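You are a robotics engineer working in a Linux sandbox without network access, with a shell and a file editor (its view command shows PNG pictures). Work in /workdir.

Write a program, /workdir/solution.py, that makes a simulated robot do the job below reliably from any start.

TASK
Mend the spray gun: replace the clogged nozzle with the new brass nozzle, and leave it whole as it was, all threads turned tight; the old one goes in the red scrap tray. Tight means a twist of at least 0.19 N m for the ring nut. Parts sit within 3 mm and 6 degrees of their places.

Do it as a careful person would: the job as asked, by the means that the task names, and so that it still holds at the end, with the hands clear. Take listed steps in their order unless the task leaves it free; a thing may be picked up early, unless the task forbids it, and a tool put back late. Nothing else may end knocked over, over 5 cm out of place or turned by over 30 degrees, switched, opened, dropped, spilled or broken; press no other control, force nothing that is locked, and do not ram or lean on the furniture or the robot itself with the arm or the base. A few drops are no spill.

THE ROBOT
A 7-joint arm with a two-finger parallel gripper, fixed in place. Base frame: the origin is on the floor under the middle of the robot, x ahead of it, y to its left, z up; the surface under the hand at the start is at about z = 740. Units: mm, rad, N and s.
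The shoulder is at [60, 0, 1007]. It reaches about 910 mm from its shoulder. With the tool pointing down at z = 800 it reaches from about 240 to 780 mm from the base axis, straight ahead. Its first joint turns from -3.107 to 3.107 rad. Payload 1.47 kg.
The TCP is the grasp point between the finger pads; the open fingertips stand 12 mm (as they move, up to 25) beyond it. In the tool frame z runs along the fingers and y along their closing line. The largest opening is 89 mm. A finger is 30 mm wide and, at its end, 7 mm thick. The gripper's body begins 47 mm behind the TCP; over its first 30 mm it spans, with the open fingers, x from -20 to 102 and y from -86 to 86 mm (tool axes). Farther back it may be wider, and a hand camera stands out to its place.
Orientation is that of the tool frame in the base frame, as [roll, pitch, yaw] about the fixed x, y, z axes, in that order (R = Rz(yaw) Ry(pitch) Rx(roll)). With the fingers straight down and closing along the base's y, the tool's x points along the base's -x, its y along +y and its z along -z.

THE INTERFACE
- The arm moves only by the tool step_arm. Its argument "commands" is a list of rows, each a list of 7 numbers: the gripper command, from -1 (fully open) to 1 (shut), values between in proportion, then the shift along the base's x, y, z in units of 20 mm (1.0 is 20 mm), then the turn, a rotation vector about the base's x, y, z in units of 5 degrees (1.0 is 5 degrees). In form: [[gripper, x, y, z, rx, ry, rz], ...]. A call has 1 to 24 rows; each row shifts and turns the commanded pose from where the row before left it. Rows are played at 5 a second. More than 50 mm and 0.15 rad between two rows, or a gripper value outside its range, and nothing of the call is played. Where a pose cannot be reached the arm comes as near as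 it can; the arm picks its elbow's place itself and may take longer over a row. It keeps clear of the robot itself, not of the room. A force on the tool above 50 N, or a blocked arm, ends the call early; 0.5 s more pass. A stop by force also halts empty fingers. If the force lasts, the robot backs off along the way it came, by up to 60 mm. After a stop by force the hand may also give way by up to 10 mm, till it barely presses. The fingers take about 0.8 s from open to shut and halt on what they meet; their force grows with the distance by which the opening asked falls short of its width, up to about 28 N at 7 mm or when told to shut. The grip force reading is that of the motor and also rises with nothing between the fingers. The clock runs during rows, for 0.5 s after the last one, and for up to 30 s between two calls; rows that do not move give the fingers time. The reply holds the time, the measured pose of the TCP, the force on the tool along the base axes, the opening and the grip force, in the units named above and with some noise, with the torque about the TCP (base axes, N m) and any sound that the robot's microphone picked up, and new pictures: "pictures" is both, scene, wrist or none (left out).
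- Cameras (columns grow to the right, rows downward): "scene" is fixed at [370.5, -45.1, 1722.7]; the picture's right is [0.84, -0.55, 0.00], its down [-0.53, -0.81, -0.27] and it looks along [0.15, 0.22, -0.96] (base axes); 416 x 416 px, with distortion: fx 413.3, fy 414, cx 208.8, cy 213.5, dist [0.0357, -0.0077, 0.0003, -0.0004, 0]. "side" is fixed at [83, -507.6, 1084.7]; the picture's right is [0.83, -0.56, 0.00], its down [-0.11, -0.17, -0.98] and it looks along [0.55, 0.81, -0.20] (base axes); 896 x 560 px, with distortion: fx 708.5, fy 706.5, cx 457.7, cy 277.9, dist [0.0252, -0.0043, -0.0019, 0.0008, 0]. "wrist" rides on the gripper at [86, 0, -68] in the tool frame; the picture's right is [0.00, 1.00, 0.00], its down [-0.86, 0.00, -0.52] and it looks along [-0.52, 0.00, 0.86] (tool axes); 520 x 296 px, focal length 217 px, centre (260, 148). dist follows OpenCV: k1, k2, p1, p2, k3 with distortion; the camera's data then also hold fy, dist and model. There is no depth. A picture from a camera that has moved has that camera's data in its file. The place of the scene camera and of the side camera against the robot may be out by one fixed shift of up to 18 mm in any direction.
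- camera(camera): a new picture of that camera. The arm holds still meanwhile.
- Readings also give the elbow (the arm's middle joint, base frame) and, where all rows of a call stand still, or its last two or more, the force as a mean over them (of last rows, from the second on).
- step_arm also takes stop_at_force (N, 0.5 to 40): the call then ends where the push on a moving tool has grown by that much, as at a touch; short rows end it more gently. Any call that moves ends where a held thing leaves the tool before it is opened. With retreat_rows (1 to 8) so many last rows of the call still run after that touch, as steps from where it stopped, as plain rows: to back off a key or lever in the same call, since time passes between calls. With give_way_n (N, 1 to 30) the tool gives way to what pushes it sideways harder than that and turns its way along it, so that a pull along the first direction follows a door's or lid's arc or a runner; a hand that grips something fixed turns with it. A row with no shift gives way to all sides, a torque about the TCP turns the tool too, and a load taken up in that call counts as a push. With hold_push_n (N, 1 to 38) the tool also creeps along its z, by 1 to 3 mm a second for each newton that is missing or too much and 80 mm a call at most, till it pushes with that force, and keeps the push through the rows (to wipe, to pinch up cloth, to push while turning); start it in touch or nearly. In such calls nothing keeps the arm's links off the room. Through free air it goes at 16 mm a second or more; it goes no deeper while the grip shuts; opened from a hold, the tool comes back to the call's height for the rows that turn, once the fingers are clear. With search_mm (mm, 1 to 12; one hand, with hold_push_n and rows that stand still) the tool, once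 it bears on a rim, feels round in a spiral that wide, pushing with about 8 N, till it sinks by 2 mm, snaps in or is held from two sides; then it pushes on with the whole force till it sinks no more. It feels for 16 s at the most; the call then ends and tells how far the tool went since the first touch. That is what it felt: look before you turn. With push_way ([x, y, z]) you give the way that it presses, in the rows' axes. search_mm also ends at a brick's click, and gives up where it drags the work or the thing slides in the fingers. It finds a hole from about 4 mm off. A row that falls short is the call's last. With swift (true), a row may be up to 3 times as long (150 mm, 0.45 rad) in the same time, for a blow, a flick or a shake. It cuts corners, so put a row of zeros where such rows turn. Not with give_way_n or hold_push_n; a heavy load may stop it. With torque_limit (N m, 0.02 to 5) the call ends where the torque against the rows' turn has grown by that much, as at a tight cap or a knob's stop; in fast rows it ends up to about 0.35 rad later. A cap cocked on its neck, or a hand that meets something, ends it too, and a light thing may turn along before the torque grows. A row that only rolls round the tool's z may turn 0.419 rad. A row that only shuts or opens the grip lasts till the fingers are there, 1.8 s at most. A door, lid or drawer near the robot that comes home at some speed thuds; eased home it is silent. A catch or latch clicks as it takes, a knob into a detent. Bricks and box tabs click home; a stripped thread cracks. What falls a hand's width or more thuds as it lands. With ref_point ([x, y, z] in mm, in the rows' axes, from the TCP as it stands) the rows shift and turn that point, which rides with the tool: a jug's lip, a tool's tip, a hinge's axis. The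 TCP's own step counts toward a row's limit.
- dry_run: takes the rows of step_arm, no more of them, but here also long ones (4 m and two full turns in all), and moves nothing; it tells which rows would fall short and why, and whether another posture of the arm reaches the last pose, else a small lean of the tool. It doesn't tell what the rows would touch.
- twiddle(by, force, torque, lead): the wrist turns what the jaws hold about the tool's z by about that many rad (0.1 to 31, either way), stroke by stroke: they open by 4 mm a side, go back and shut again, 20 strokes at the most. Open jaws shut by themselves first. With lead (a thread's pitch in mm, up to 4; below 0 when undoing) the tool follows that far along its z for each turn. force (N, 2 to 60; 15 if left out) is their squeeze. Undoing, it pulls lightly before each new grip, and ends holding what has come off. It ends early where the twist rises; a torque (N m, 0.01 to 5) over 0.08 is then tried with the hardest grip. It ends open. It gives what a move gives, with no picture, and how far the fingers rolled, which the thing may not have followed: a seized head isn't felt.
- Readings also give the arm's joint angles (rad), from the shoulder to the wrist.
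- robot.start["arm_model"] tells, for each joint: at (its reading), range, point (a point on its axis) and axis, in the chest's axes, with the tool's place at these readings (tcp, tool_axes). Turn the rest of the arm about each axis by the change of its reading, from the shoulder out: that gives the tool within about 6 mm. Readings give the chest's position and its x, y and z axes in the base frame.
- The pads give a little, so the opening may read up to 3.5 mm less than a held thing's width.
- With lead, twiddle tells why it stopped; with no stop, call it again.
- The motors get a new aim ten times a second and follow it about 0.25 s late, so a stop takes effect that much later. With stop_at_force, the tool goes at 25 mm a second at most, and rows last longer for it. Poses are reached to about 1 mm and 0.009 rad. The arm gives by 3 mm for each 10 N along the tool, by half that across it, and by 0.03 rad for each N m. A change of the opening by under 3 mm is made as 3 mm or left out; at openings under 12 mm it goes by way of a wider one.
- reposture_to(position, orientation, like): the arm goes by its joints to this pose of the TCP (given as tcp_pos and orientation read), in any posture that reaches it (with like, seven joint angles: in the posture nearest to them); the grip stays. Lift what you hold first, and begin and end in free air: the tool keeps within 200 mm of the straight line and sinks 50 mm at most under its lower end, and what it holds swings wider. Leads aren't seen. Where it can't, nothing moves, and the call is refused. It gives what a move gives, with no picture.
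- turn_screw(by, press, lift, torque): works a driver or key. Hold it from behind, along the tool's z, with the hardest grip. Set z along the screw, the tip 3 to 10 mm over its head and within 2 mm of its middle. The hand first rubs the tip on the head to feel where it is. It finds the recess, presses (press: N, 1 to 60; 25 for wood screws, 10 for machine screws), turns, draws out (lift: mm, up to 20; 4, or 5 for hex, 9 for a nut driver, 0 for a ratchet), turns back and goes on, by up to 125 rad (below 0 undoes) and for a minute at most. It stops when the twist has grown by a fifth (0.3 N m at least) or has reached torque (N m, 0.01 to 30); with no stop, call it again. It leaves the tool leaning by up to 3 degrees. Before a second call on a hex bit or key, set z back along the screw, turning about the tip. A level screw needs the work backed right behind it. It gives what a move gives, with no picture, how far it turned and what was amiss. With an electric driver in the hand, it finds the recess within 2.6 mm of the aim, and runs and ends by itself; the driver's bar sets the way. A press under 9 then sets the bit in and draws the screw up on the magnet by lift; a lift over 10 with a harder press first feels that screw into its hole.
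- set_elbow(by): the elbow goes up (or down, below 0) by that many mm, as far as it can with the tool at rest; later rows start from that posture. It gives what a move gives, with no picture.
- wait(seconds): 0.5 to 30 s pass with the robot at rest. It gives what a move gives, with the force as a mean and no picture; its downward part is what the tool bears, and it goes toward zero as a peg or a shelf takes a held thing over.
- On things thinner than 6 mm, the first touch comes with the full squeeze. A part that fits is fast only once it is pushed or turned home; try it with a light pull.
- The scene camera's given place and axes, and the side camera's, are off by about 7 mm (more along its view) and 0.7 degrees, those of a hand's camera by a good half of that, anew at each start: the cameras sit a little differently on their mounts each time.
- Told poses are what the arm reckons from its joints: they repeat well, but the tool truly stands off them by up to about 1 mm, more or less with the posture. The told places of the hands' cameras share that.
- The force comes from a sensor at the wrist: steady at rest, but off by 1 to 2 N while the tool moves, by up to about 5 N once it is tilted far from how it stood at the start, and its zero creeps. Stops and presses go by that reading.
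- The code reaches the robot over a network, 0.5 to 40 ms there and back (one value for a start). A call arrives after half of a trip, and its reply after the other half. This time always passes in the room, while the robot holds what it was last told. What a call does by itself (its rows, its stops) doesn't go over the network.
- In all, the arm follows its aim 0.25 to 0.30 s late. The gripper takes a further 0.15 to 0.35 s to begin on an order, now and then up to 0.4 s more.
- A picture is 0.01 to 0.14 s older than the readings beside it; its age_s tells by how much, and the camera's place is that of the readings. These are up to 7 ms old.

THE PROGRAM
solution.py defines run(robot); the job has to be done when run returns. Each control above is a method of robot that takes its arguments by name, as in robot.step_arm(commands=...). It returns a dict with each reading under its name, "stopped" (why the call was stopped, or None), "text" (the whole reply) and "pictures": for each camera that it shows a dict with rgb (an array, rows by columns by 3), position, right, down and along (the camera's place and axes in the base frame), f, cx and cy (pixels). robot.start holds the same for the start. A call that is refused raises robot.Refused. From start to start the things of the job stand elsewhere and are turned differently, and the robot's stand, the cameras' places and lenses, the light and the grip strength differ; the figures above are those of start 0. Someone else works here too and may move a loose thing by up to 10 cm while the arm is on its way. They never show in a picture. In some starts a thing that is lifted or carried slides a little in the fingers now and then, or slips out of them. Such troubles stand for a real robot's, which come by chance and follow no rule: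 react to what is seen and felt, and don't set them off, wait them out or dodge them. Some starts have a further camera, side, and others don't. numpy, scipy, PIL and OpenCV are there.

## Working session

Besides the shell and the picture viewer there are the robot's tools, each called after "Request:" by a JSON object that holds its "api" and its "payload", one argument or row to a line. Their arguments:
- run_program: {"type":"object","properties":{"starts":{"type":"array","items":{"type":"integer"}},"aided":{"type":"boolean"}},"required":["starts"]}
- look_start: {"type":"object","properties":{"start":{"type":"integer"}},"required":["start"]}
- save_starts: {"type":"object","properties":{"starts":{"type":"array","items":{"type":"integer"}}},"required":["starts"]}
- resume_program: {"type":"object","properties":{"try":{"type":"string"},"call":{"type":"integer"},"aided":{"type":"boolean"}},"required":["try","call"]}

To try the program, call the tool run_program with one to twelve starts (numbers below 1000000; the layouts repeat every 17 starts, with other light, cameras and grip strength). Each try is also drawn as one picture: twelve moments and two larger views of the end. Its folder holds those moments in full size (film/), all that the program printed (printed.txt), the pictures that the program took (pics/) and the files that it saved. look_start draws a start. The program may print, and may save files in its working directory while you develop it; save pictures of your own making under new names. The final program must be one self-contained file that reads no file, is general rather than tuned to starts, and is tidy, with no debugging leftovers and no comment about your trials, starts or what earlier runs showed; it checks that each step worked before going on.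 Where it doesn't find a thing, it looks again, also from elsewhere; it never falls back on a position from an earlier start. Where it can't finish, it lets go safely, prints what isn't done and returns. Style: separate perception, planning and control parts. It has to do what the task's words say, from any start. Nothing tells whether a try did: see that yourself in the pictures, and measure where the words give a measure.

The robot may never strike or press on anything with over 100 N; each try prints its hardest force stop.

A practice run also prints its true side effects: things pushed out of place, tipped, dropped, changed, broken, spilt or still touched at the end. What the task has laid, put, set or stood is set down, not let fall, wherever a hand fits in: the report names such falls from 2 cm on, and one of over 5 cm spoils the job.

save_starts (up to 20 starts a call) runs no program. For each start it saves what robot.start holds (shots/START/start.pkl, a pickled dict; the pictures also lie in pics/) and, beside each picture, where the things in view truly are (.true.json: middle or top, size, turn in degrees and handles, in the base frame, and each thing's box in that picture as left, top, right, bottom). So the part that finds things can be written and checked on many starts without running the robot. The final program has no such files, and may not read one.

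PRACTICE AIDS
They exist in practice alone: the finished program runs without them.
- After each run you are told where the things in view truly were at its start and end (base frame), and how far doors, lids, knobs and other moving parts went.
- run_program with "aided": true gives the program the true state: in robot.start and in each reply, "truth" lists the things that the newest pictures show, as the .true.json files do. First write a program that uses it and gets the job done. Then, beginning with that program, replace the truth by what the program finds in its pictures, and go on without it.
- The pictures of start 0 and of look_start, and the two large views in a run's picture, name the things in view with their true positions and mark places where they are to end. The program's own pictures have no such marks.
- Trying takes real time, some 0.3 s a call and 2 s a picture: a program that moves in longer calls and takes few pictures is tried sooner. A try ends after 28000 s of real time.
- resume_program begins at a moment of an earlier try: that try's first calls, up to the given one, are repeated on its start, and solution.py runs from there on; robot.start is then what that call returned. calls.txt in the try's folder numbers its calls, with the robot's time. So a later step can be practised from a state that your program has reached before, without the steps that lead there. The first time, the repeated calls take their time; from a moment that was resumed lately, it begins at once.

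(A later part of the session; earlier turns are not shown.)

```bash
cd /workdir; for s in 1 5 0; do echo == $s; grep -v -e '\] unscrew' -e '\] gun' runs/015_start$s/log.txt | cut -c1-170; done; cat runs/015_start1/printed.txt | tail -5
```

```text
== 1
[20 36s] calib [ 8.4  0.2 -5. ] 739.8822160664085 [ 456.1 -493.5  740.1]
[24 47s] examine brass nozzle [ 568.  -314.   740.3] [array([ 568. , -314. ,  739.9])] 0.64
[24 47s] located brass nozzle [ 567.1 -314.   757.5] 1.2 -119
[76 136s] set down ring nut True [-0.8 -0.4  3.4] 1.99 0
[87 160s] set down air cap True [-0.4 -0.2  0.6] 1.75 0
[99 182s] tray (array([-0.8,  0.3, -0.4]), 0.53, 7)
[101 187s] set down clogged nozzle True [ 0.1 -0.5 -0. ] 1.55 0
[105 191s] tray (array([ 0. , -0.1,  0. ]), 0.61, 430)
[107 198s] pick axial brass nozzle [-0.2 -0.6  0. ] 0.67 1.43 0 36.0 [5.7 0. ]
[113 209s] hold brass nozzle [-0.1 -0.1 39.2] (array([-1. ,  0.5, 40.5]), 0.0, 0.42)
[115 213s] set on brass nozzle True [-0.3  0.6  9.1] [-1.   0.1  0.4]
[116 217s] search [-1.7  1.3 -1.6] [-0.7 -0.9  1.1] stopped in row 2: it sank and bears again, or is held from two sides; the commanded pose is now the measured one
[117 217s] hold brass nozzle [-1.   0.5 40.5] (array([-1.5,  0.2, 40.9]), 0.0, 0.32)
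[122 225s] head brass nozzle [ 456.1 -493.4  740.1] (array([ 0.2,  0.2, -0.3]), 0.2, 0.0, 0.58)
[125 231s] pick axial air cap [ 0.6 -0.9  0. ] 0.54 -1.12 0 46.5 [67.2  0. ]
[131 242s] hold air cap [ 0.1  0.  31.4] (array([-0.2, -0.7, 31.5]), -0.4, 0.5)
[133 247s] set on air cap True [ 0.4 -0.  -0.1] [-0.2  0.3  1.2]
[134 248s] hold air cap [-0.2 -0.7 31.5] (array([-0.6, -0.6, 31.5]), -0.1, 0.52)
[139 256s] head air cap [ 456.  -493.5  740.1] (array([-0.6, -1.1, -0.2]), 0.9, 0.2, 0.5)
[142 263s] pick axial ring nut [-0.3 -1.5  0. ] 0.52 0.89 0 69.5 [25.5  0. ]
[148 274s] hold ring nut [-0.1 -0.  23.8] (array([-1.3,  0.3, 23.2]), 0.0, 0.38)
[150 280s] set on ring nut True [-0.   0.5 -0.4] [-0.2  0.3  0.5]
[151 281s] hold ring nut [-1.3  0.3 23.2] (array([-1.5,  0.3, 23.9]), 0.0, 0.28)
[152 285s] screw [ 455.6 -492.9  914.5] [-0.9  2.5  0.7] 0.05 3.99 None
[157 295s] screw [ 455.4 -492.8  913. ] [0.7 0.1 1.2] 0.0 7.99 None
[161 304s] screw [ 455.8 -492.9  911.5] [ 2.8 -2.5  2.2] 0.05 11.99 None
[166 315s] screw [ 455.8 -492.7  910.1] [0.1 0.3 1.8] 0.05 15.99 None
[171 330s] screw [ 456.1 -492.8  907.8] [-0.4  0.   0.3] 0.02 19.99 None
[175 339s] screw [ 455.6 -492.5  907.1] [ 0.2 -0.1  0.3] -0.21 21.67 stopped in row 14: the torque grew by the amount asked; the commanded pose is now the measured one
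[178 341s] tight 0.22 0.297 [-0.5  1.1  4.1] 53.9
[180 343s] tight 0.26 0.253 [0.1 0.2 3.1] 53.9
[182 345s] tight 0.26 0.212 [-0.4  0.1  3.2] 53.9
[184 346s] tight 0.31 0.176 [-0.2 -0.1  2.9] 53.9
[190 355s] head air cap [ 456.2 -493.3  740.1] (array([-1.2, -1.9,  0.2]), 3.0, -0.1, 0.49)
[190 355s] head ring nut [ 456.2 -493.3  740.1] (array([-0.4, -0.2, -0.4]), 1.2, 0.0, 0.55)
[192 361s] tray (array([0.5, 1.1, 0. ]), 0.53, 585)
[194 364s] the spray gun is mended
[194 364s] END cpu 15
== 5
[20 37s] calib [ 0.1  1.4 -6.7] 740.4497424247777 [ 537.1 -168.3  740.8]
[24 48s] examine brass nozzle [637.   55.  740.9] [array([637. ,  55. , 740.4])] 0.56
[24 48s] located brass nozzle [638.7  49.5 751.3] 91.7 -12
[75 134s] set down ring nut True [-0.3 -0.4  3.9] 1.79 0
[86 157s] set down air cap True [-0.2  0.2  0. ] 1.49 0
[97 178s] tray (array([-0.5,  1. , -0.4]), 0.6, 203)
[99 183s] set down clogged nozzle True [ 0.6 -0.6  0.4] 1.34 0
[103 187s] tray (array([0.8, 0.1, 0. ]), 0.68, 490)
[105 193s] pick moving brass nozzle [-0.1 -0.   0. ] 0.56 -0.29 0 36.0 [15.2  0. ]
[112 209s] set down brass nozzle True [-0.1  0.4 -0.7] -0.4 0
[118 218s] examine brass nozzle [ 365.  -349.6  740.4] [array([ 370. , -350. ,  740.4]), array([ 250. , -302. ,  740.4])] 0.59
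[118 218s] located brass nozzle [ 365.8 -349.7  751.8] 87.6 -72
[120 225s] pick turning brass nozzle [ 0.5 -1.1  0. ] 0.61 -0.4 -32 36.0 [35.4  0. ]
[125 232s] the brass nozzle has slipped out; putting that right
[129 239s] examine brass nozzle [ 376.9 -384.6  740.4] [array([ 376. , -365. ,  740.4]), array([ 259. , -335. ,  740.4])] 0.61
[129 239s] located brass nozzle [ 372.5 -366.6  751.5] 87.8 -78
[131 246s] pick turning brass nozzle [0.1 0.6 0. ] 0.63 -0.49 -32 36.0 [34.9  0. ]
[137 260s] set down brass nozzle True [ 1.  -0.   0.1] -0.94 56
[143 271s] examine brass nozzle [ 366.  -450.   740.4] [array([ 367. , -452. ,  740.4]), array([ 241. , -491. ,  740.4])] 0.73
[143 271s] located brass nozzle [ 366.7 -449.7  758.9] 1.2 -89
[145 275s] pick axial brass nozzle [ 0.1 -0.   0. ] 0.71 0.62 0 36.0 [77.1  0. ]
[151 286s] hold brass nozzle [ 0.7 -0.4 39. ] (array([ 0. , -0.3, 38.7]), 0.0, 0.42)
[153 292s] set on brass nozzle True [-0.3  0.3  0.7] [-0.1 -0.4  1. ]
[154 292s] hold brass nozzle [ 0.  -0.3 38.7] (array([-0.3, -0.4, 38.8]), 0.0, 0.32)
[159 300s] head brass nozzle [ 537.3 -168.2  740.8] (array([-0.8, -0.1, -0.5]), 0.5, 0.0, 0.65)
[162 307s] pick axial air cap [ 1.3 -0.3  0. ] 0.55 -1.07 0 46.5 [65.1  0. ]
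[168 318s] hold air cap [ 0.3 -0.  31.4] (array([ 0.4, -1. , 30.4]), -1.1, 0.55)
[170 323s] set on air cap True [-0.5 -0.6  0.7] [-0.1  0.2  0.5]
[171 324s] hold air cap [ 0.4 -1.  30.4] (array([ 0.5, -0.8, 30.4]), -0.7, 0.57)
[176 332s] head air cap [ 537.3 -168.   740.8] (array([-0.7, -0.8,  0.3]), 1.2, 2.2, 0.55)
[179 339s] pick axial ring nut [ 0.8 -0.5  0. ] 0.47 0.66 0 69.5 [42.  0.]
[185 350s] hold ring nut [-0.3  0.  24. ] (array([-0.9,  0.9, 23.3]), 0.0, 0.4)
[187 356s] set on ring nut True [ 0.4 -0.1 -0.8] [ 0.1 -0.2  0.7]
[188 357s] hold ring nut [-0.9  0.9 23.3] (array([-1. ,  0.5, 23.3]), 0.0, 0.32)
[190 362s] screw [ 535.9 -168.4  915. ] [ 1.9 -2.2  1.2] 0.04 3.98 None
[195 372s] screw [ 536.  -168.2  913.1] [-3.   0.3  0.9] 0.05 7.98 None
[201 382s] screw [ 536.3 -167.8  911.1] [-0.5  0.   2.9] 0.05 11.98 None
[207 392s] screw [ 535.8 -168.2  909.8] [-0.3 -0.5  3.5] 0.04 15.98 None
[213 407s] screw [ 536.  -168.   908.7] [-0.1 -0.6  3.3] 0.03 19.98 None
[218 417s] screw [ 536.4 -167.9  908. ] [0.4 0.9 0.1] -0.18 21.68 stopped in row 14: the torque grew by the amount asked; the commanded pose is now the measured one
[221 419s] tight 0.19 0.269 [-0.5  0.3  2.9] 55.1
[223 421s] tight 0.23 0.231 [-0.9  0.4  2.8] 55.1
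[225 423s] tight 0.26 0.189 [-0.8 -0.2  3.1] 55.1
[227 424s] tight 0.29 0.151 [-0.9  0.   2.9] 55.1
[233 433s] head air cap [ 537.2 -168.3  740.8] (array([-0.1, -0.5,  0.6]), 1.6, 0.0, 0.51)
[233 433s] head ring nut [ 537.2 -168.3  740.8] (array([-0. ,  0. ,  0.1]), 0.9, -0.0, 0.55)
[235 438s] tray (array([1.8, 1. , 0. ]), 0.6, 627)
[237 442s] the spray gun is mended
[237 442s] END cpu 21
== 0
[20 37s] calib [ 2.  -1.4  1.1] 739.7635819937203 [510.8 198.6 740.1]
[24 48s] examine brass nozzle [544.  427.  739.5] [array([544. , 430. , 739.8])] 0.63
[24 48s] located brass nozzle [545.7 429.  757.5] 0.5 -84
[73 131s] set down ring nut True [ 0.1 -0.4  0.9] 1.9 0
[84 152s] set down air cap True [-0.   0.3 14.3] 1.66 0
[95 172s] tray (array([-0.4,  1.2,  0.2]), 0.54, 98)
[97 178s] set down clogged nozzle True [ 0.1 -0.6  0.4] 0.49 0
[101 183s] tray (array([-0. , -1.2,  0. ]), 0.59, 575)
[103 190s] pick axial brass nozzle [-0.4  3.8  0. ] 0.08 1.02 0 36.0 [5.9 0. ]
[103 190s] the brass nozzle isn't where it was; putting that right
[107 196s] examine brass nozzle [545.7 429.  739.8] [array([493. , 439. , 739.8])] 0.65
[111 204s] examine brass nozzle [493.7 439.3 739.8] [array([493. , 439. , 739.8])] 0.7
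[111 204s] located brass nozzle [494.  439.2 757.2] 0.7 160
[113 208s] pick axial brass nozzle [ 0.2 -0.3  0. ] 0.66 0.95 0 36.0 [18.  0.]
[119 219s] hold brass nozzle [-0.8  0.2 39.3] (array([-1.1,  0.7, 39.4]), 0.0, 0.48)
[121 223s] set on brass nozzle True [ 0.2 -0.   9.6] [-0.4 -0.4  0.5]
[122 227s] search [-1.1 -0.9 -1.7] [-0.4 -0.7  1. ] stopped in row 2: it sank and bears again, or is held from two sides; the commanded pose is now the measured one
[123 228s] hold brass nozzle [-1.1  0.7 39.4] (array([-1.4,  1. , 39.1]), 0.0, 0.32)
[128 235s] head brass nozzle [511.1 198.6 740.1] (array([ 0.2,  0.1, -0.4]), 0.3, 0.0, 0.67)
[131 242s] pick axial air cap [1.3 0.  0. ] 0.59 -0.6 0 46.5 [28.5  0. ]
[137 252s] hold air cap [-0.6 -0.  32.7] (array([-0.2, -0.6, 30.9]), 0.4, 0.49)
[139 257s] set on air cap True [0.4 0.  0.3] [-0.2  0.1  0.8]
[140 258s] hold air cap [-0.2 -0.6 30.9] (array([-0.2, -1. , 30.6]), 0.6, 0.47)
[145 265s] head air cap [510.9 198.6 740.1] (array([ 0.2, -0.1, -0.4]), 0.8, 3.0, 0.55)
[148 272s] pick axial ring nut [0.5 0.5 0. ] 0.42 0.88 0 69.5 [45.4  0. ]
[154 282s] the ring nut has slipped out; putting that right
[158 288s] examine ring nut [365.2 175.3 739.8] [array([382. , 181. , 739.8]), array([532. ,  97. , 753.3]), array([532. ,  97. , 739.8]), array([250. ,  67. , 739.8])] 0
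[158 288s] located ring nut [383.2 174.8 750.3] 0.8 -117
[160 294s] pick axial ring nut [-0.3 -0.1  0. ] 0.54 -1.19 0 69.5 [25.4  0. ]
[167 308s] hold ring nut [-0.  -0.1 23.9] (array([-0.7,  0.4, 27. ]), 0.0, 0.43)
[169 314s] set on ring nut True [ 0.5 -0.5 -1.8] [ 0.5 -0.1  1. ]
[170 315s] hold ring nut [-0.7  0.4 27. ] (array([-1.2,  0.5, 26.7]), 0.0, 0.35)
[171 318s] screw [510.  198.1 917.2] [ 2.5 -0.2 -0.3] 0.01 3.99 None
[177 329s] screw [510.1 197.9 915.1] [ 2.9 -0.6  0.8] 0.05 7.99 None
[182 339s] screw [510.2 198.3 913.3] [ 0.3 -0.2  0.7] -0.01 11.99 None
[186 347s] screw [510.1 198.8 911.2] [-0.3  1.   0.3] 0.02 15.99 None
[191 360s] screw [510.2 198.3 909.7] [0.2 0.1 0.5] 0.01 19.99 None
[195 370s] screw [509.5 198.1 908.9] [0.1 0.3 0.3] -0.16 21.66 stopped in row 14: the torque grew by the amount asked; the commanded pose is now the measured one
[198 372s] tight 0.19 0.308 [ 0.1 -0.6  3.2] 55.8
[200 374s] tight 0.19 0.269 [ 0.1 -0.5  3.2] 55.8
[202 376s] tight 0.23 0.222 [-0.1 -0.2  2.8] 55.8
[204 377s] tight 0.25 0.189 [0.5 0.1 2.7] 55.4
[206 379s] tight 0.16 0.14 [-0.1  0.1  3.2] 55.0
[208 381s] tight 0.1 0.102 [0.5 0.  3.2] 54.2
[210 382s] tight 0.31 0.065 [ 0.  -0.1  3.1] 54.2
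[216 391s] head air cap [510.7 198.8 740.1] (array([ 1.1, -0.1,  0.4]), 1.5, -177.4, 0.54)
[216 391s] head ring nut [510.7 198.8 740.1] (array([ 0. , -0.4, -0.1]), 1.1, -0.0, 0.57)
[218 396s] tray (array([-0.7,  3.1,  0. ]), 0.57, 654)
[220 399s] the spray gun is mended
[220 399s] END cpu 22
```

View /workdir/runs/015_start5/film.png

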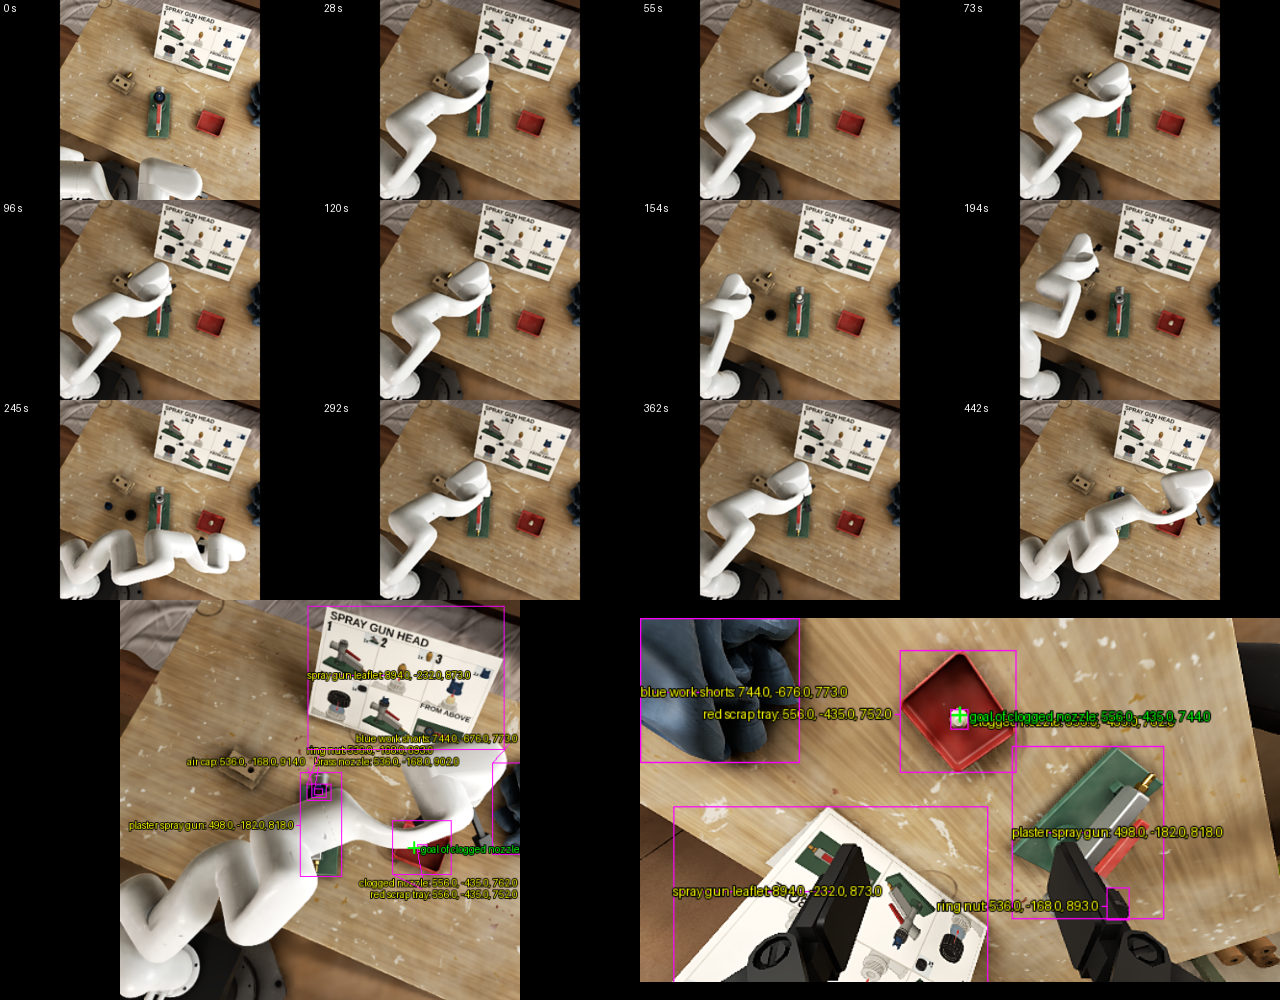

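```bash
cd /workdir; ls; ls runs; wc -l src/*.py dev/*.py; cat dev/build.sh; cat dev/harness.py
```

```text
__pycache__
dev
pics
runs
shots
solution.py
src
start0
002_start0
003_start0
004_start0
005_start0
006_start0
007_start1
007_start11
008_start0
008_start12
008_start13
008_start2
008_start3
008_start5
008_start6
008_start9
009_start0
010_start0
011_start0
011_start5
012_start1
013_start1
014_start0
015_start0
015_start1
015_start5
   124 src/00_head.py
   138 src/10_models.py
   102 src/11_things.py
   112 src/20_view.py
   137 src/21_calib.py
   106 src/22_fit.py
   103 src/23_find.py
   313 src/30_plan.py
   107 src/40_arm.py
   521 src/50_job.py
    86 dev/base.py
    19 dev/e1.py
    25 dev/e2.py
    30 dev/e3.py
    55 dev/e4.py
    40 dev/e5.py
    22 dev/e6.py
    36 dev/harness.py
    69 dev/lib.py
    15 dev/mont.py
     3 dev/quiet.py
    16 dev/t_bench.py
    15 dev/t_board.py
    10 dev/t_calib.py
    55 dev/t_dims.py
    29 dev/t_dims2.py
    16 dev/t_dims3.py
    27 dev/t_dims4.py
    30 dev/t_find.py
    11 dev/t_fing.py
    17 dev/t_lay.py
    18 dev/t_plan.py
    21 dev/t_rect.py
    15 dev/x1.py
    18 dev/x2.py
     6 dev/x3.py
  2467 total
#!/bin/sh
cd /workdir
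if [ "$1" = final ]; then cat src/*.py | grep -v 'dbg(' > solution.py
else cat src/*.py dev/harness.py $1 > solution.py; fi
python -m py_compile solution.py && wc -l solution.py


# ---- dev harness ----
import pickle as _pk, traceback as _tb, builtins as _bi, time as _time
np.set_printoptions(precision=1, suppress=True, linewidth=200, legacy='1.25')
_LOG = open('log.txt', 'w'); _CALLS = open('moves.txt', 'w'); _REC = []; _N = [0, 0.0]
def print(*a):
    line = f"[{_N[0]} {_N[1]:.0f}s] " + ' '.join(str(x) for x in a)
    _LOG.write(line + '\n'); _LOG.flush(); _CALLS.write('## ' + line + '\n')
dbg = print
_OLD = []
def replay(run, n): _OLD[:] = _pk.load(open(f'/workdir/runs/{run}/rec.pkl', 'rb'))[:n + 1]
class _Proxy:
    def __init__(s, robot): s._r = robot; s.start = _OLD[0][2] if _OLD else robot.start; s.Refused = robot.Refused; _REC.append(('start', {}, dict(s.start)))
    def __getattr__(s, name):
        def call(**kw):
            if _N[0] + 1 < len(_OLD):
                assert _OLD[_N[0] + 1][0] == name
                r = _OLD[_N[0] + 1][2]
                if 'commands' in kw and (np.shape(kw['commands']) != np.shape(_OLD[_N[0] + 1][1]['commands']) or np.abs(np.subtract(kw['commands'], _OLD[_N[0] + 1][1]['commands'])).max() > 1e-3): print('REPLAY DIFFERS')
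            else: r = getattr(s._r, name)(**kw)
            _N[0] += 1; _N[1] = r.get('t', _N[1]); rec = dict(r); _REC.append((name, kw, rec))
            opts = {k: v for k, v in kw.items() if k != 'commands'}
            T = ' | '.join(f"{t['name'][:5]} {t.get('centre')} y{t['yaw']} t{t.get('tilt')}" for t in (r.get('truth') or []) if r.get('pictures') and t['name'][:4] in ('ring', 'air ', 'bras', 'clog'))
            snd = [l for l in r['text'].split('\n') if 'sound' in l]
            _CALLS.write(f"{_N[0]} {name} n{len(kw.get('commands', []))} {opts} t{r.get('t')} {r.get('tcp_pos')} {r.get('orientation')} F{r.get('force')} M{r.get('moment')} w{r.get('width')} j7 {(r.get('joint angles') or [0]*7)[6]} {(r['stopped'] or '')[:90]} {snd or ''} {T} {r['text'][:300] if name == 'dry_run' else ''}\n"); _CALLS.flush()
            if snd: print('SOUND', snd)
            return r
        return call
_run = run
def run(robot):
    try: _run(_Proxy(robot))
    except BaseException: print(_tb.format_exc()); _bi.print('CRASH')
    finally:
        print('END cpu', round(_time.process_time()))
        _pk.dump(_REC, open('rec.pkl', 'wb'))
```

```bash
cd /workdir; cat src/50_job.py
```

```text
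# ============================================================================
# The job
# ============================================================================

TRIES = 10
STROKE = 4.0          # the turn of one stroke on the ring nut
SNUG = 0.12           # the twist that tells that the ring nut has met its seat
TIGHT = 0.30          # the twist that it is given
TIGHT_ENOUGH = 0.22   # the least that counts, with a margin for the sensor


class Mishap(Exception):
    """A step went wrong in a way that can be put right."""


def persevere(step, *arguments):
    """Does a step, and again after each mishap."""
    for _ in range(TRIES):
        try:
            return step(*arguments)
        except Mishap as mishap:
            print(f"{mishap}; putting that right")
    raise Trouble("one step went wrong too often")


class Job:
    def __init__(self, robot):
        self.arm = Arm(robot)
        self.site = Site()
        self.load = None
        self.hints = {}          # for parts whose place isn't known: spots to look at first
        self.first_views = []    # the bench as it was at the start
        self.scrapped = False

    # -- getting about ---------------------------------------------------------

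    def travel(self, goal):
        arm = self.arm
        arrived = arm.move(*self.site.route(arm.aim, arm.roll, goal, arm.width, self.load))
        self.check_hold()
        if not arrived or np.linalg.norm(arm.tool.p - goal.p) > 12:
            self.rise()
            raise Mishap("the hand didn't get to its place")

    def rise(self, by=HOVER):
        self.arm.move(within_reach(backed_off(self.arm.aim, by)), step=15)
        self.check_hold()

    def check_hold(self):
        if self.load and not self.arm.holds(self.load.grasp.width):
            lost, self.load = self.load, None
            self.hints[lost.part] = [at_height(self.arm.tool.p, self.site.level)]
            self.arm.open(lost.grasp.opening)
            raise Mishap(f"the {lost.part.name} has slipped out")

    # -- finding things --------------------------------------------------------

    def views_from(self, poses):
        """Pictures from poses high above everything on the bench."""
        arm, views = self.arm, []
        arm.move(within_reach(Pose(at_height(arm.aim.p, max(arm.aim.p[2], self.site.level + 290)), arm.aim.R)))
        for pose in poses:
            arm.move(pose)
            views.append(arm.look())
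        return views

    def survey(self, centre):
        return self.views_from(survey_poses(centre, self.site.level, math.copysign(1, self.arm.roll)))

    def survey_centres(self, first):
        """Where to survey: around `first`, then to its left and right, and further round."""
        return [SHOULDER + radius_of(first) * heading(np.clip(azimuth(first) + aside, -1.4, 1.4))
                for aside in (0, 0.45, -0.45, 0.9, -0.9)]

    def get_bearings(self):
        """Calibrates the hand camera, maps the bench, and finds the gun and the tray."""
        arm, site = self.arm, self.site
        arm.raise_elbow()
        sightings = [find_gun([view], site.level) for view in (arm.look(), arm.overview())]
        sighting = max(filter(None, sightings), key=lambda fit: fit.support, default=None)
        for centre in self.survey_centres(sighting.pose.p if sighting else arm.tool.p):
            views = self.survey(centre)
            try:
                arm.mount, site.bench.level, points = calibrate(views, centre, site.level)
            except Trouble as trouble:
                print(f"{trouble}; looking from elsewhere")
                continue
            site.bench.extend(views, points)
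            self.first_views += views
            fits = find_gun(views, site.level), find_tray(views, site.bench), find_board(views, site.bench)
            site.gun, site.tray, site.board = (fit.pose if fit else old for fit, old
                                               in zip(fits, (site.gun, site.tray, site.board)))
            if site.gun and site.tray:
                break
        else:
            raise Trouble("the spray gun and the scrap tray weren't both found")
        site.map_open_bench()
        self.hints[NEW_NOZZLE] = site.unexplained(part_spots(NEW_NOZZLE, views, site.bench), NEW_NOZZLE)[:3]
        side = math.copysign(1, arm.roll)
        close = [self.look_at_gun(side * roll) for roll in (2.0, 0.4, -1.2)]
        arm.mount, site.bench.level, _ = calibrate(views + close, centre, site.level)
        site.gun = Pose(at_height(site.gun.p, site.level), site.gun.R)
        site.gun = fit_model(gun_with(site.mounted), site.gun, close, freedom((4, 4, 1), (0, 0, 0.05)), reach=5).pose
        dbg("calib", arm.mount.p, site.level, site.gun.p)

    def look_at_gun(self, roll):
        """Brings the hand over the gun's head and measures where the gun stands.  Returns the picture."""
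        arm, site = self.arm, self.site
        for _ in range(TRIES):
            self.travel(within_reach(hand_at(site.gun.p + HEAD_HOVER * UP, roll)))
            view = arm.look()
            arm.zero_force()
            self.check_hold()
            screens = [(self.load.part.model, arm.tool * self.load.pose)] if self.load else []
            fit = fit_model(gun_with(site.mounted), site.gun, [view], SLIDING, reach=6, screens=screens)
            dbg("gun", fit.pose.p, fit.pose.p - site.gun.p, round(math.degrees(fit.pose.yaw), 1), round(fit.support, 2))
            if fit.support < 0.33:
                self.search_gun(view)
            else:
                moved, site.gun = flat_distance(fit.pose.p, site.gun.p), fit.pose
                if moved < 4:
                    return view
        raise Trouble("the spray gun doesn't stay where it is seen")

    def search_gun(self, view):
        print("the spray gun isn't where it was; looking for it")
        site = self.site
        views = itertools.chain([[view]], map(self.survey, self.survey_centres(site.gun.p)))
        fit = next(filter(None, (find_gun(some, site.gun.p[2]) for some in views)), None)
        if fit is None:
            raise Trouble("the spray gun can't be found")
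        site.gun = fit.pose

    def look_at_tray(self):
        """Brings the hand over the tray and measures where it stands.  Returns the picture."""
        arm, site = self.arm, self.site
        for _ in range(TRIES):
            self.travel(within_reach(hand_at(site.tray.p + 120 * UP, np.clip(arm.roll, -1.5, 1.5))))
            view = arm.look()
            self.check_hold()
            surveys = map(self.survey, self.survey_centres(site.tray.p))
            fits = (find_tray(views, site.bench) for views in itertools.chain([[view]], surveys))
            fit = next(filter(None, fits), None)
            dbg("tray", fit and (fit.pose.p - site.tray.p, round(fit.support, 2), round(scrap_area(view, fit.pose))))
            if fit is None:
                break
            moved, site.tray = flat_distance(fit.pose.p, site.tray.p), fit.pose
            if moved < 10:
                return view
        raise Trouble("the scrap tray can't be found")

    def two_views(self, spot):
        """Pictures of a spot from two sides, from as near as there is room."""
        arm, site = self.arm, self.site
        first = np.clip(arm.roll, -1.9, 1.9)
        for height in (105, 150, 230, 290):
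            tools = [within_reach(hand_at(spot + height * UP, roll))
                     for roll in (first, first - math.copysign(1.7, first))]
            rooms = np.array([site.room(tool, arm.width) for tool in line_of_poses(tools[0], first, tools[1], 30, 0.2)])
            if rooms[:, 0].min() > 12 and rooms[:, 1].max() < 40:
                break
        views = []
        for tool in tools:
            self.travel(tool)
            views.append(arm.look())
        return views

    def examine(self, part, spot):
        """Looks closely at a spot.  Returns the part's pose if it lies there or near by."""
        site = self.site
        for _ in range(3):
            views = self.two_views(spot)
            board = find_board(views, site.bench)
            site.board = board.pose if board else site.board
            spots = [spot] if part is OLD_NOZZLE else site.unexplained(part_spots(part, views, site.bench), part)
            spots = [at_height(near, z) for near in spots[:3] if flat_distance(near, spot) < 200
                     for z in {site.level, site.support(near)}]
            fit = find_part(part, spots, views, site.things(part))
            dbg("examine", part.name, spot, spots, fit and round(fit.support, 2))
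            if fit is None or flat_distance(part.middle(fit.pose), spot) < 35:
                break
            spot = at_height(part.middle(fit.pose), site.level)
        return fit and fit.pose

    def examine_head(self, *parts):
        """The poses of these parts on the gun's head; None for one that isn't there."""
        site = self.site
        views = self.two_views(at_height(site.gun.p, site.gun.p[2] + HEAD_HOVER - 105))
        screens = [(part.model, part.on_gun(site.gun)) for part in parts]
        site.gun = fit_model(GUN, site.gun, views, SLIDING, reach=6, screens=screens).pose
        fits = [find_on_head(part, site.gun, views, site.things(part)) for part in parts]
        for part, fit in zip(parts, fits): dbg("head", part.name, site.gun.p, fit and (fit.pose.p - part.on_gun(site.gun).p, round(math.degrees(fit.pose.lean), 1), round(math.degrees(wrap(fit.pose.yaw - site.gun.yaw)), 1), round(fit.support, 2)))
        return [fit and fit.pose for fit in fits]

    def likely_spots(self, part, hints):
        """Spots to look at for a part, as they come up.  The old nozzle has the bench's colour and shows as a change."""
        site = self.site
        if part is OLD_NOZZLE:
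            for _ in range(2):
                views = self.views_from([view.tool for view in self.first_views])
                views = [mark_changes(view, first, site.level) for view, first in zip(views, self.first_views)]
                yield from site.unexplained(part_spots(part, views, site.bench), part)[:4]
        else:
            yield from hints
            for centre in self.survey_centres(hints[0] if hints else site.gun.p):
                yield from site.unexplained(part_spots(part, self.survey(centre), site.bench), part)[:4]

    def locate(self, part):
        """Finds a loose part, wherever it has got to."""
        site, hints = self.site, self.hints.get(part, [])
        pose = self.examine_head(part)[0] if any(flat_distance(spot, site.gun.p) < 45 for spot in hints) else None
        pose = pose or next(filter(None, (self.examine(part, spot) for spot in self.likely_spots(part, hints))), None)
        if pose is None:
            raise Trouble(f"the {part.name} can't be found")
        site.loose[part] = pose
        dbg("located", part.name, part.middle(pose), round(math.degrees(pose.lean), 1), round(math.degrees(bearing(pose.axis))))

    def forget(self, part):
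        """Keeps a part's place as no more than a hint."""
        self.hints[part] = [at_height(part.middle(self.site.loose.pop(part)), self.site.level)]

    # -- taking and setting down -----------------------------------------------

    def grip(self, part, pose, grasp):
        """Goes in to a grasp, shuts the jaws and checks that the part is between them."""
        arm, tool = self.arm, grasp.tool
        start = arm.aim
        arm.move(backed_off(tool, min(36.0, (tool.p - start.p) @ tool.axis)), step=15)
        if arm.feel(tool, force=4.0):
            if (tool.p - arm.tool.p) @ tool.axis > 3:
                arm.move(start, step=10)
                raise Mishap(f"the fingers met something on the way to the {part.name}")
            arm.move(backed_off(arm.aim, 1.5))
        in_hand = arm.tool.inverse() * pose
        arm.shut()
        if not arm.holds(grasp.width):
            arm.open(grasp.opening)
            arm.move(start, step=10)
            raise Mishap(f"the jaws didn't shut on the {part.name}")
        self.load = Load(part, in_hand.shifted([0, -part.middle(in_hand)[1], 0]), grasp)

    def draw_off(self, part):
        """Lifts a held part straight off the gun's head, giving way where it binds."""
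        arm = self.arm
        for _ in range(4):
            arm.comply()
            bound = arm.feel(Pose(at_height(arm.aim.p, self.site.gun.p[2] + HEAD_HOVER), arm.aim.R), force=5.0)
            self.check_hold()
            if not bound or arm.tool.p[2] > self.site.gun.p[2] + HEAD_HOVER - 8:
                return
        raise Trouble(f"the {part.name} is stuck on the gun")

    def pick_loose(self, part, grasp):
        """Takes a loose part, after a last look from just behind the grasp."""
        arm, site = self.arm, self.site
        pose = site.loose[part]
        arm.open(grasp.opening)
        site.failed.append(grasp.tool)
        self.travel(within_reach(backed_off(grasp.tool, HOVER)))
        ways = freedom((4, 4, 0), (0, 0, 0.15 if part.keyed or is_lying(pose) else 0))
        fit = fit_model(part.model, pose, [arm.look()], ways, reach=8, screens=site.things(part), pivot=part.height / 2)
        shift = part.middle(fit.pose) - part.middle(pose)
        dbg("pick", grasp.kind, part.name, shift, round(fit.support, 2), round(roll_of(grasp.tool), 2), round(math.degrees(yaw_and_tilt(grasp.tool.R)[1])), grasp.opening, np.array(site.room(grasp.tool, grasp.opening, part)))
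        self.forget(part)
        if fit.support < (0.15 if part is OLD_NOZZLE else 0.25) or np.linalg.norm(shift) > 5:
            raise Mishap(f"the {part.name} isn't where it was")
        arm.zero_force()
        self.grip(part, fit.pose, dataclasses.replace(grasp, tool=grasp.tool.shifted(shift)))
        site.failed.pop()
        if site.is_on_head(pose):
            self.draw_off(part)
        else:
            self.rise()

    def pick_from_gun(self, part):
        arm, site = self.arm, self.site
        roll = -STROKE / 2 if part is RING else np.clip(arm.roll, -1.5, 1.5)
        arm.open(part.width + OPENING)
        self.look_at_gun(roll)
        pose = part.on_gun(site.gun)
        self.grip(part, pose, Grasp(hand_at(pose.p + part.hold * UP, roll), part.width))
        if part is RING:
            self.unscrew()
        site.mounted.remove(part)
        self.draw_off(part)

    def pick(self, part, to_fit=False):
        """Takes a part from wherever it is.  One that is `to_fit` is first moved and stood up as need be."""
        arm, site = self.arm, self.site
        if self.load and to_fit and self.load.grasp.kind != "axial":
            self.park()
        if self.load:
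            return
        if part in site.mounted:
            return self.pick_from_gun(part)
        for _ in range(TRIES):
            if part not in site.loose:
                self.locate(part)
            pose = site.loose[part]
            grasp = site.grasp(part, pose, arm.roll, to_fit)
            if grasp is None:
                raise Trouble(f"there is no room to take the {part.name}")
            self.pick_loose(part, grasp)
            if grasp.kind == "axial" or not to_fit:
                return
            self.park(quarter_turned(pose.R, grasp.tool) if grasp.kind == "turning" else None)
            self.forget(part)
        raise Trouble(f"the {part.name} can't be stood up")

    def set_down(self, way, level):
        """Lowers the held part till it stands on the level, lets go of it and backs off."""
        arm, site, tool, part = self.arm, self.site, way.tool, self.load.part
        site.failed.append(tool)
        self.travel(tool.shifted(30 * UP))
        touched = arm.feel(tool.shifted(-8 * UP))
        self.check_hold()
        dbg("set down", part.name, touched, arm.tool.p - tool.p, round(roll_of(tool), 2), round(math.degrees(yaw_and_tilt(tool.R)[1])))
        if not touched or arm.tool.p[2] > tool.p[2] + 20:
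            arm.move(tool.shifted(HOVER * UP), step=15)
            raise Mishap(f"the {part.name} didn't come to stand where it should")
        site.failed.pop()
        pose = arm.tool * self.load.pose
        site.loose[part] = part.resting(righted(pose.R) if is_upright(pose) else pose.R,
                                        at_height(part.middle(pose), level))
        self.load = None
        arm.open(way.opening)
        self.rise()

    def park(self, axes=None):
        """Sets the held part down on a free spot on the robot's side, as it is held or with the given axes."""
        arm, site = self.arm, self.site
        if axes is None:
            held = arm.tool * self.load.pose
            axes = righted(held.R) if is_upright(held) else held.R
        near = arm.tool.p - 80 * heading(azimuth(arm.tool.p))
        self.set_down(site.parking(self.load, axes, near, arm.roll), site.level)

    # -- the ring nut ----------------------------------------------------------

    def regrip(self, back):
        self.arm.open(RING.width + 10)
        self.arm.spin(back)
        self.arm.shut()

    def unscrew(self):
        """Undoes the ring nut stroke by stroke, till a light pull lifts it."""
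        arm = self.arm
        for _ in range(14):
            arm.comply()
            arm.spin(STROKE / 2 - arm.roll, lead=PITCH)
            arm.comply()
            top = arm.aim
            dbg("unscrew", arm.tool.p, arm.force)
            if not arm.feel(top.shifted(7 * UP), force=4.0):
                return
            self.check_hold()
            arm.move(top)
            self.regrip(-STROKE)
        raise Trouble("the ring nut doesn't come off")

    def screw_on(self):
        """Runs the ring nut down its thread.  Returns whether it turned far enough before it got snug."""
        arm, turned = self.arm, 0.0
        for _ in range(12):
            arm.comply(push=2.0)
            before = arm.roll
            free = arm.spin(-STROKE / 2 - before, rate=0.3 if turned < 14 else 0.14, lead=PITCH, torque_limit=SNUG)
            turned += before - arm.roll
            dbg("screw", arm.tool.p, arm.force, round(arm.twist, 2), round(turned, 2), arm.reply["stopped"])
            if not free:
                return turned > 0.7 * math.tau * RING.entry / PITCH
            arm.comply()
            self.regrip(STROKE)
        return False

    def tighten(self):
        """Turns the snug ring nut on in small steps, pressing the gun on the bench.  Returns the twist reached."""
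        arm, most = self.arm, 0.0
        if arm.roll < 0.6 - STROKE / 2:
            self.regrip(1.0)
        arm.comply(push=5.0)
        for _ in range(12):
            arm.spin(-0.04)
            arm.rest()
            most = max(most, arm.twist)
            dbg("tight", round(arm.twist, 2), round(roll_of(arm.tool), 3), arm.force, arm.width)
            if most > TIGHT - 0.015:
                break
        return most

    # -- the steps of the job --------------------------------------------------

    def take_off(self, part):
        """Takes a part off the gun and puts it on the bench."""
        site = self.site
        if not (self.load or part in site.mounted):
            self.locate(part)
            if not site.is_on_head(site.loose[part]):
                return
        self.pick(part)
        self.park()

    def scrap(self):
        """Sets the old nozzle down in the middle of the tray."""
        arm, site = self.arm, self.site
        self.pick(OLD_NOZZLE)
        held = arm.tool * self.load.pose
        self.look_at_tray()
        way = next(site.set_downs(self.load, held.R, site.tray.p + TRAY_FLOOR * UP, arm.roll), None)
        if way is None:
            self.park()
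            raise Mishap("the old nozzle doesn't go into the tray as it is held")
        self.set_down(way, site.level + TRAY_FLOOR)
        self.scrapped = True

    def check_scrap(self):
        """Sees that the old nozzle is in the tray, and puts it there if it isn't."""
        if not self.scrapped:
            self.scrap()
        if scrap_area(self.look_at_tray(), self.site.tray) < 120:
            self.scrapped = False
            self.forget(OLD_NOZZLE)
            raise Mishap("the old nozzle isn't in the tray")

    def measure_hold(self, view):
        """Measures how the held part sits in the jaws.  Returns whether it could."""
        fit = find_in_jaws(self.load.part, self.load.pose, view)
        dbg("hold", self.load.part.name, self.load.pose.p, fit and ((view.tool.inverse() * fit.pose).p, round(math.degrees(wrap(fit.pose.yaw - (view.tool * self.load.pose).yaw)), 1), round(fit.support, 2)))
        if fit:
            self.load.pose = view.tool.inverse() * fit.pose
        return fit is not None

    def set_on(self, roll):
        """Lowers the held part onto the gun's head, feeling for its place.  Returns whether it got there."""
        arm, site, part = self.arm, self.site, self.load.part
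        top = arm.aim.p[2]
        tool = site.seating(self.load, roll).shifted(part.entry * UP)
        arm.move(Pose(at_height(tool.p, top), tool.R))
        for _ in range(4):
            touched = arm.feel(Pose(at_height(arm.aim.p, tool.p[2] - 5), arm.aim.R))
            self.check_hold()
            dbg("set on", part.name, touched, arm.tool.p - tool.p, arm.force)
            if arm.tool.p[2] > tool.p[2] + 2.5:
                arm.search()
                self.check_hold()
                dbg("search", arm.tool.p - tool.p, arm.force, arm.reply["stopped"])
            self.measure_hold(arm.look())
            tool = site.seating(self.load, roll).shifted(part.entry * UP)
            if touched and arm.tool.p[2] < tool.p[2] + 2.5:
                return True
        return False

    def install(self, part):
        """Puts a part on the gun's head and sees that it sits right."""
        arm, site = self.arm, self.site
        self.pick(part, to_fit=True)
        roll = roll_of(site.seating(self.load, STROKE / 2 if part is RING else np.clip(arm.roll, -0.6, 0.6)))
        if not (self.measure_hold(self.look_at_gun(roll)) and self.set_on(roll)):
            self.draw_off(part)
            self.park()
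            self.forget(part)
            raise Mishap(f"the {part.name} didn't go on")
        tight = part is RING and self.screw_on() and self.tighten() >= TIGHT_ENOUGH
        arm.comply()
        self.load = None
        arm.open(part.width + OPENING)
        site.mounted.append(part)
        if part is RING:
            return self.check_head(tight)
        pose, = self.examine_head(part)
        if not (pose and site.is_seated(part, pose)):
            site.mounted.remove(part)
            site.loose[part] = pose or part.on_gun(site.gun)
            if pose is None:
                self.forget(part)
            raise Mishap(f"the {part.name} doesn't sit right")

    def check_head(self, tight):
        """Sees that the ring nut and the cap sit right, and takes both off again if they don't."""
        poses = self.examine_head(CAP, RING)
        if not (tight and all(pose and self.site.is_seated(part, pose) for part, pose in zip((CAP, RING), poses))):
            print("the head isn't whole and tight; opening it again")
            for part in (RING, CAP):
                persevere(self.take_off, part)

    def mend(self):
        site = self.site
        persevere(self.get_bearings)
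        persevere(self.locate, NEW_NOZZLE)
        persevere(self.take_off, RING)
        persevere(self.take_off, CAP)
        persevere(self.check_scrap)
        for part in (NEW_NOZZLE, CAP, RING, CAP, RING):
            if part not in site.mounted:
                persevere(self.install, part)
        persevere(self.check_scrap)

    def leave(self):
        """Sets down whatever is still held, and takes the hand clear."""
        arm = self.arm
        with contextlib.suppress(Trouble):
            if self.load and self.load.part not in self.site.mounted:
                persevere(lambda: self.load and self.park())
        arm.open(max(arm.width + OPENING, 50))
        arm.move(within_reach(Pose(at_height(arm.aim.p, max(arm.aim.p[2], self.site.level + 290)), arm.aim.R)))

    def undone(self):
        missing = [part for part in (NEW_NOZZLE, CAP, RING) if part not in self.site.mounted]
        return ([f"the {part.name} isn't on the gun" for part in missing]
                + ([] if self.scrapped else ["the clogged nozzle isn't in the tray"]))


def run(robot):
    job = Job(robot)
    try:
        job.mend()
    except (Trouble, robot.Refused) as trouble:
        print(f"stopping: {trouble}")
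    with contextlib.suppress(robot.Refused):
        job.leave()
    print("not done: " + "; ".join(job.undone()) if job.undone() else "the spray gun is mended")
```

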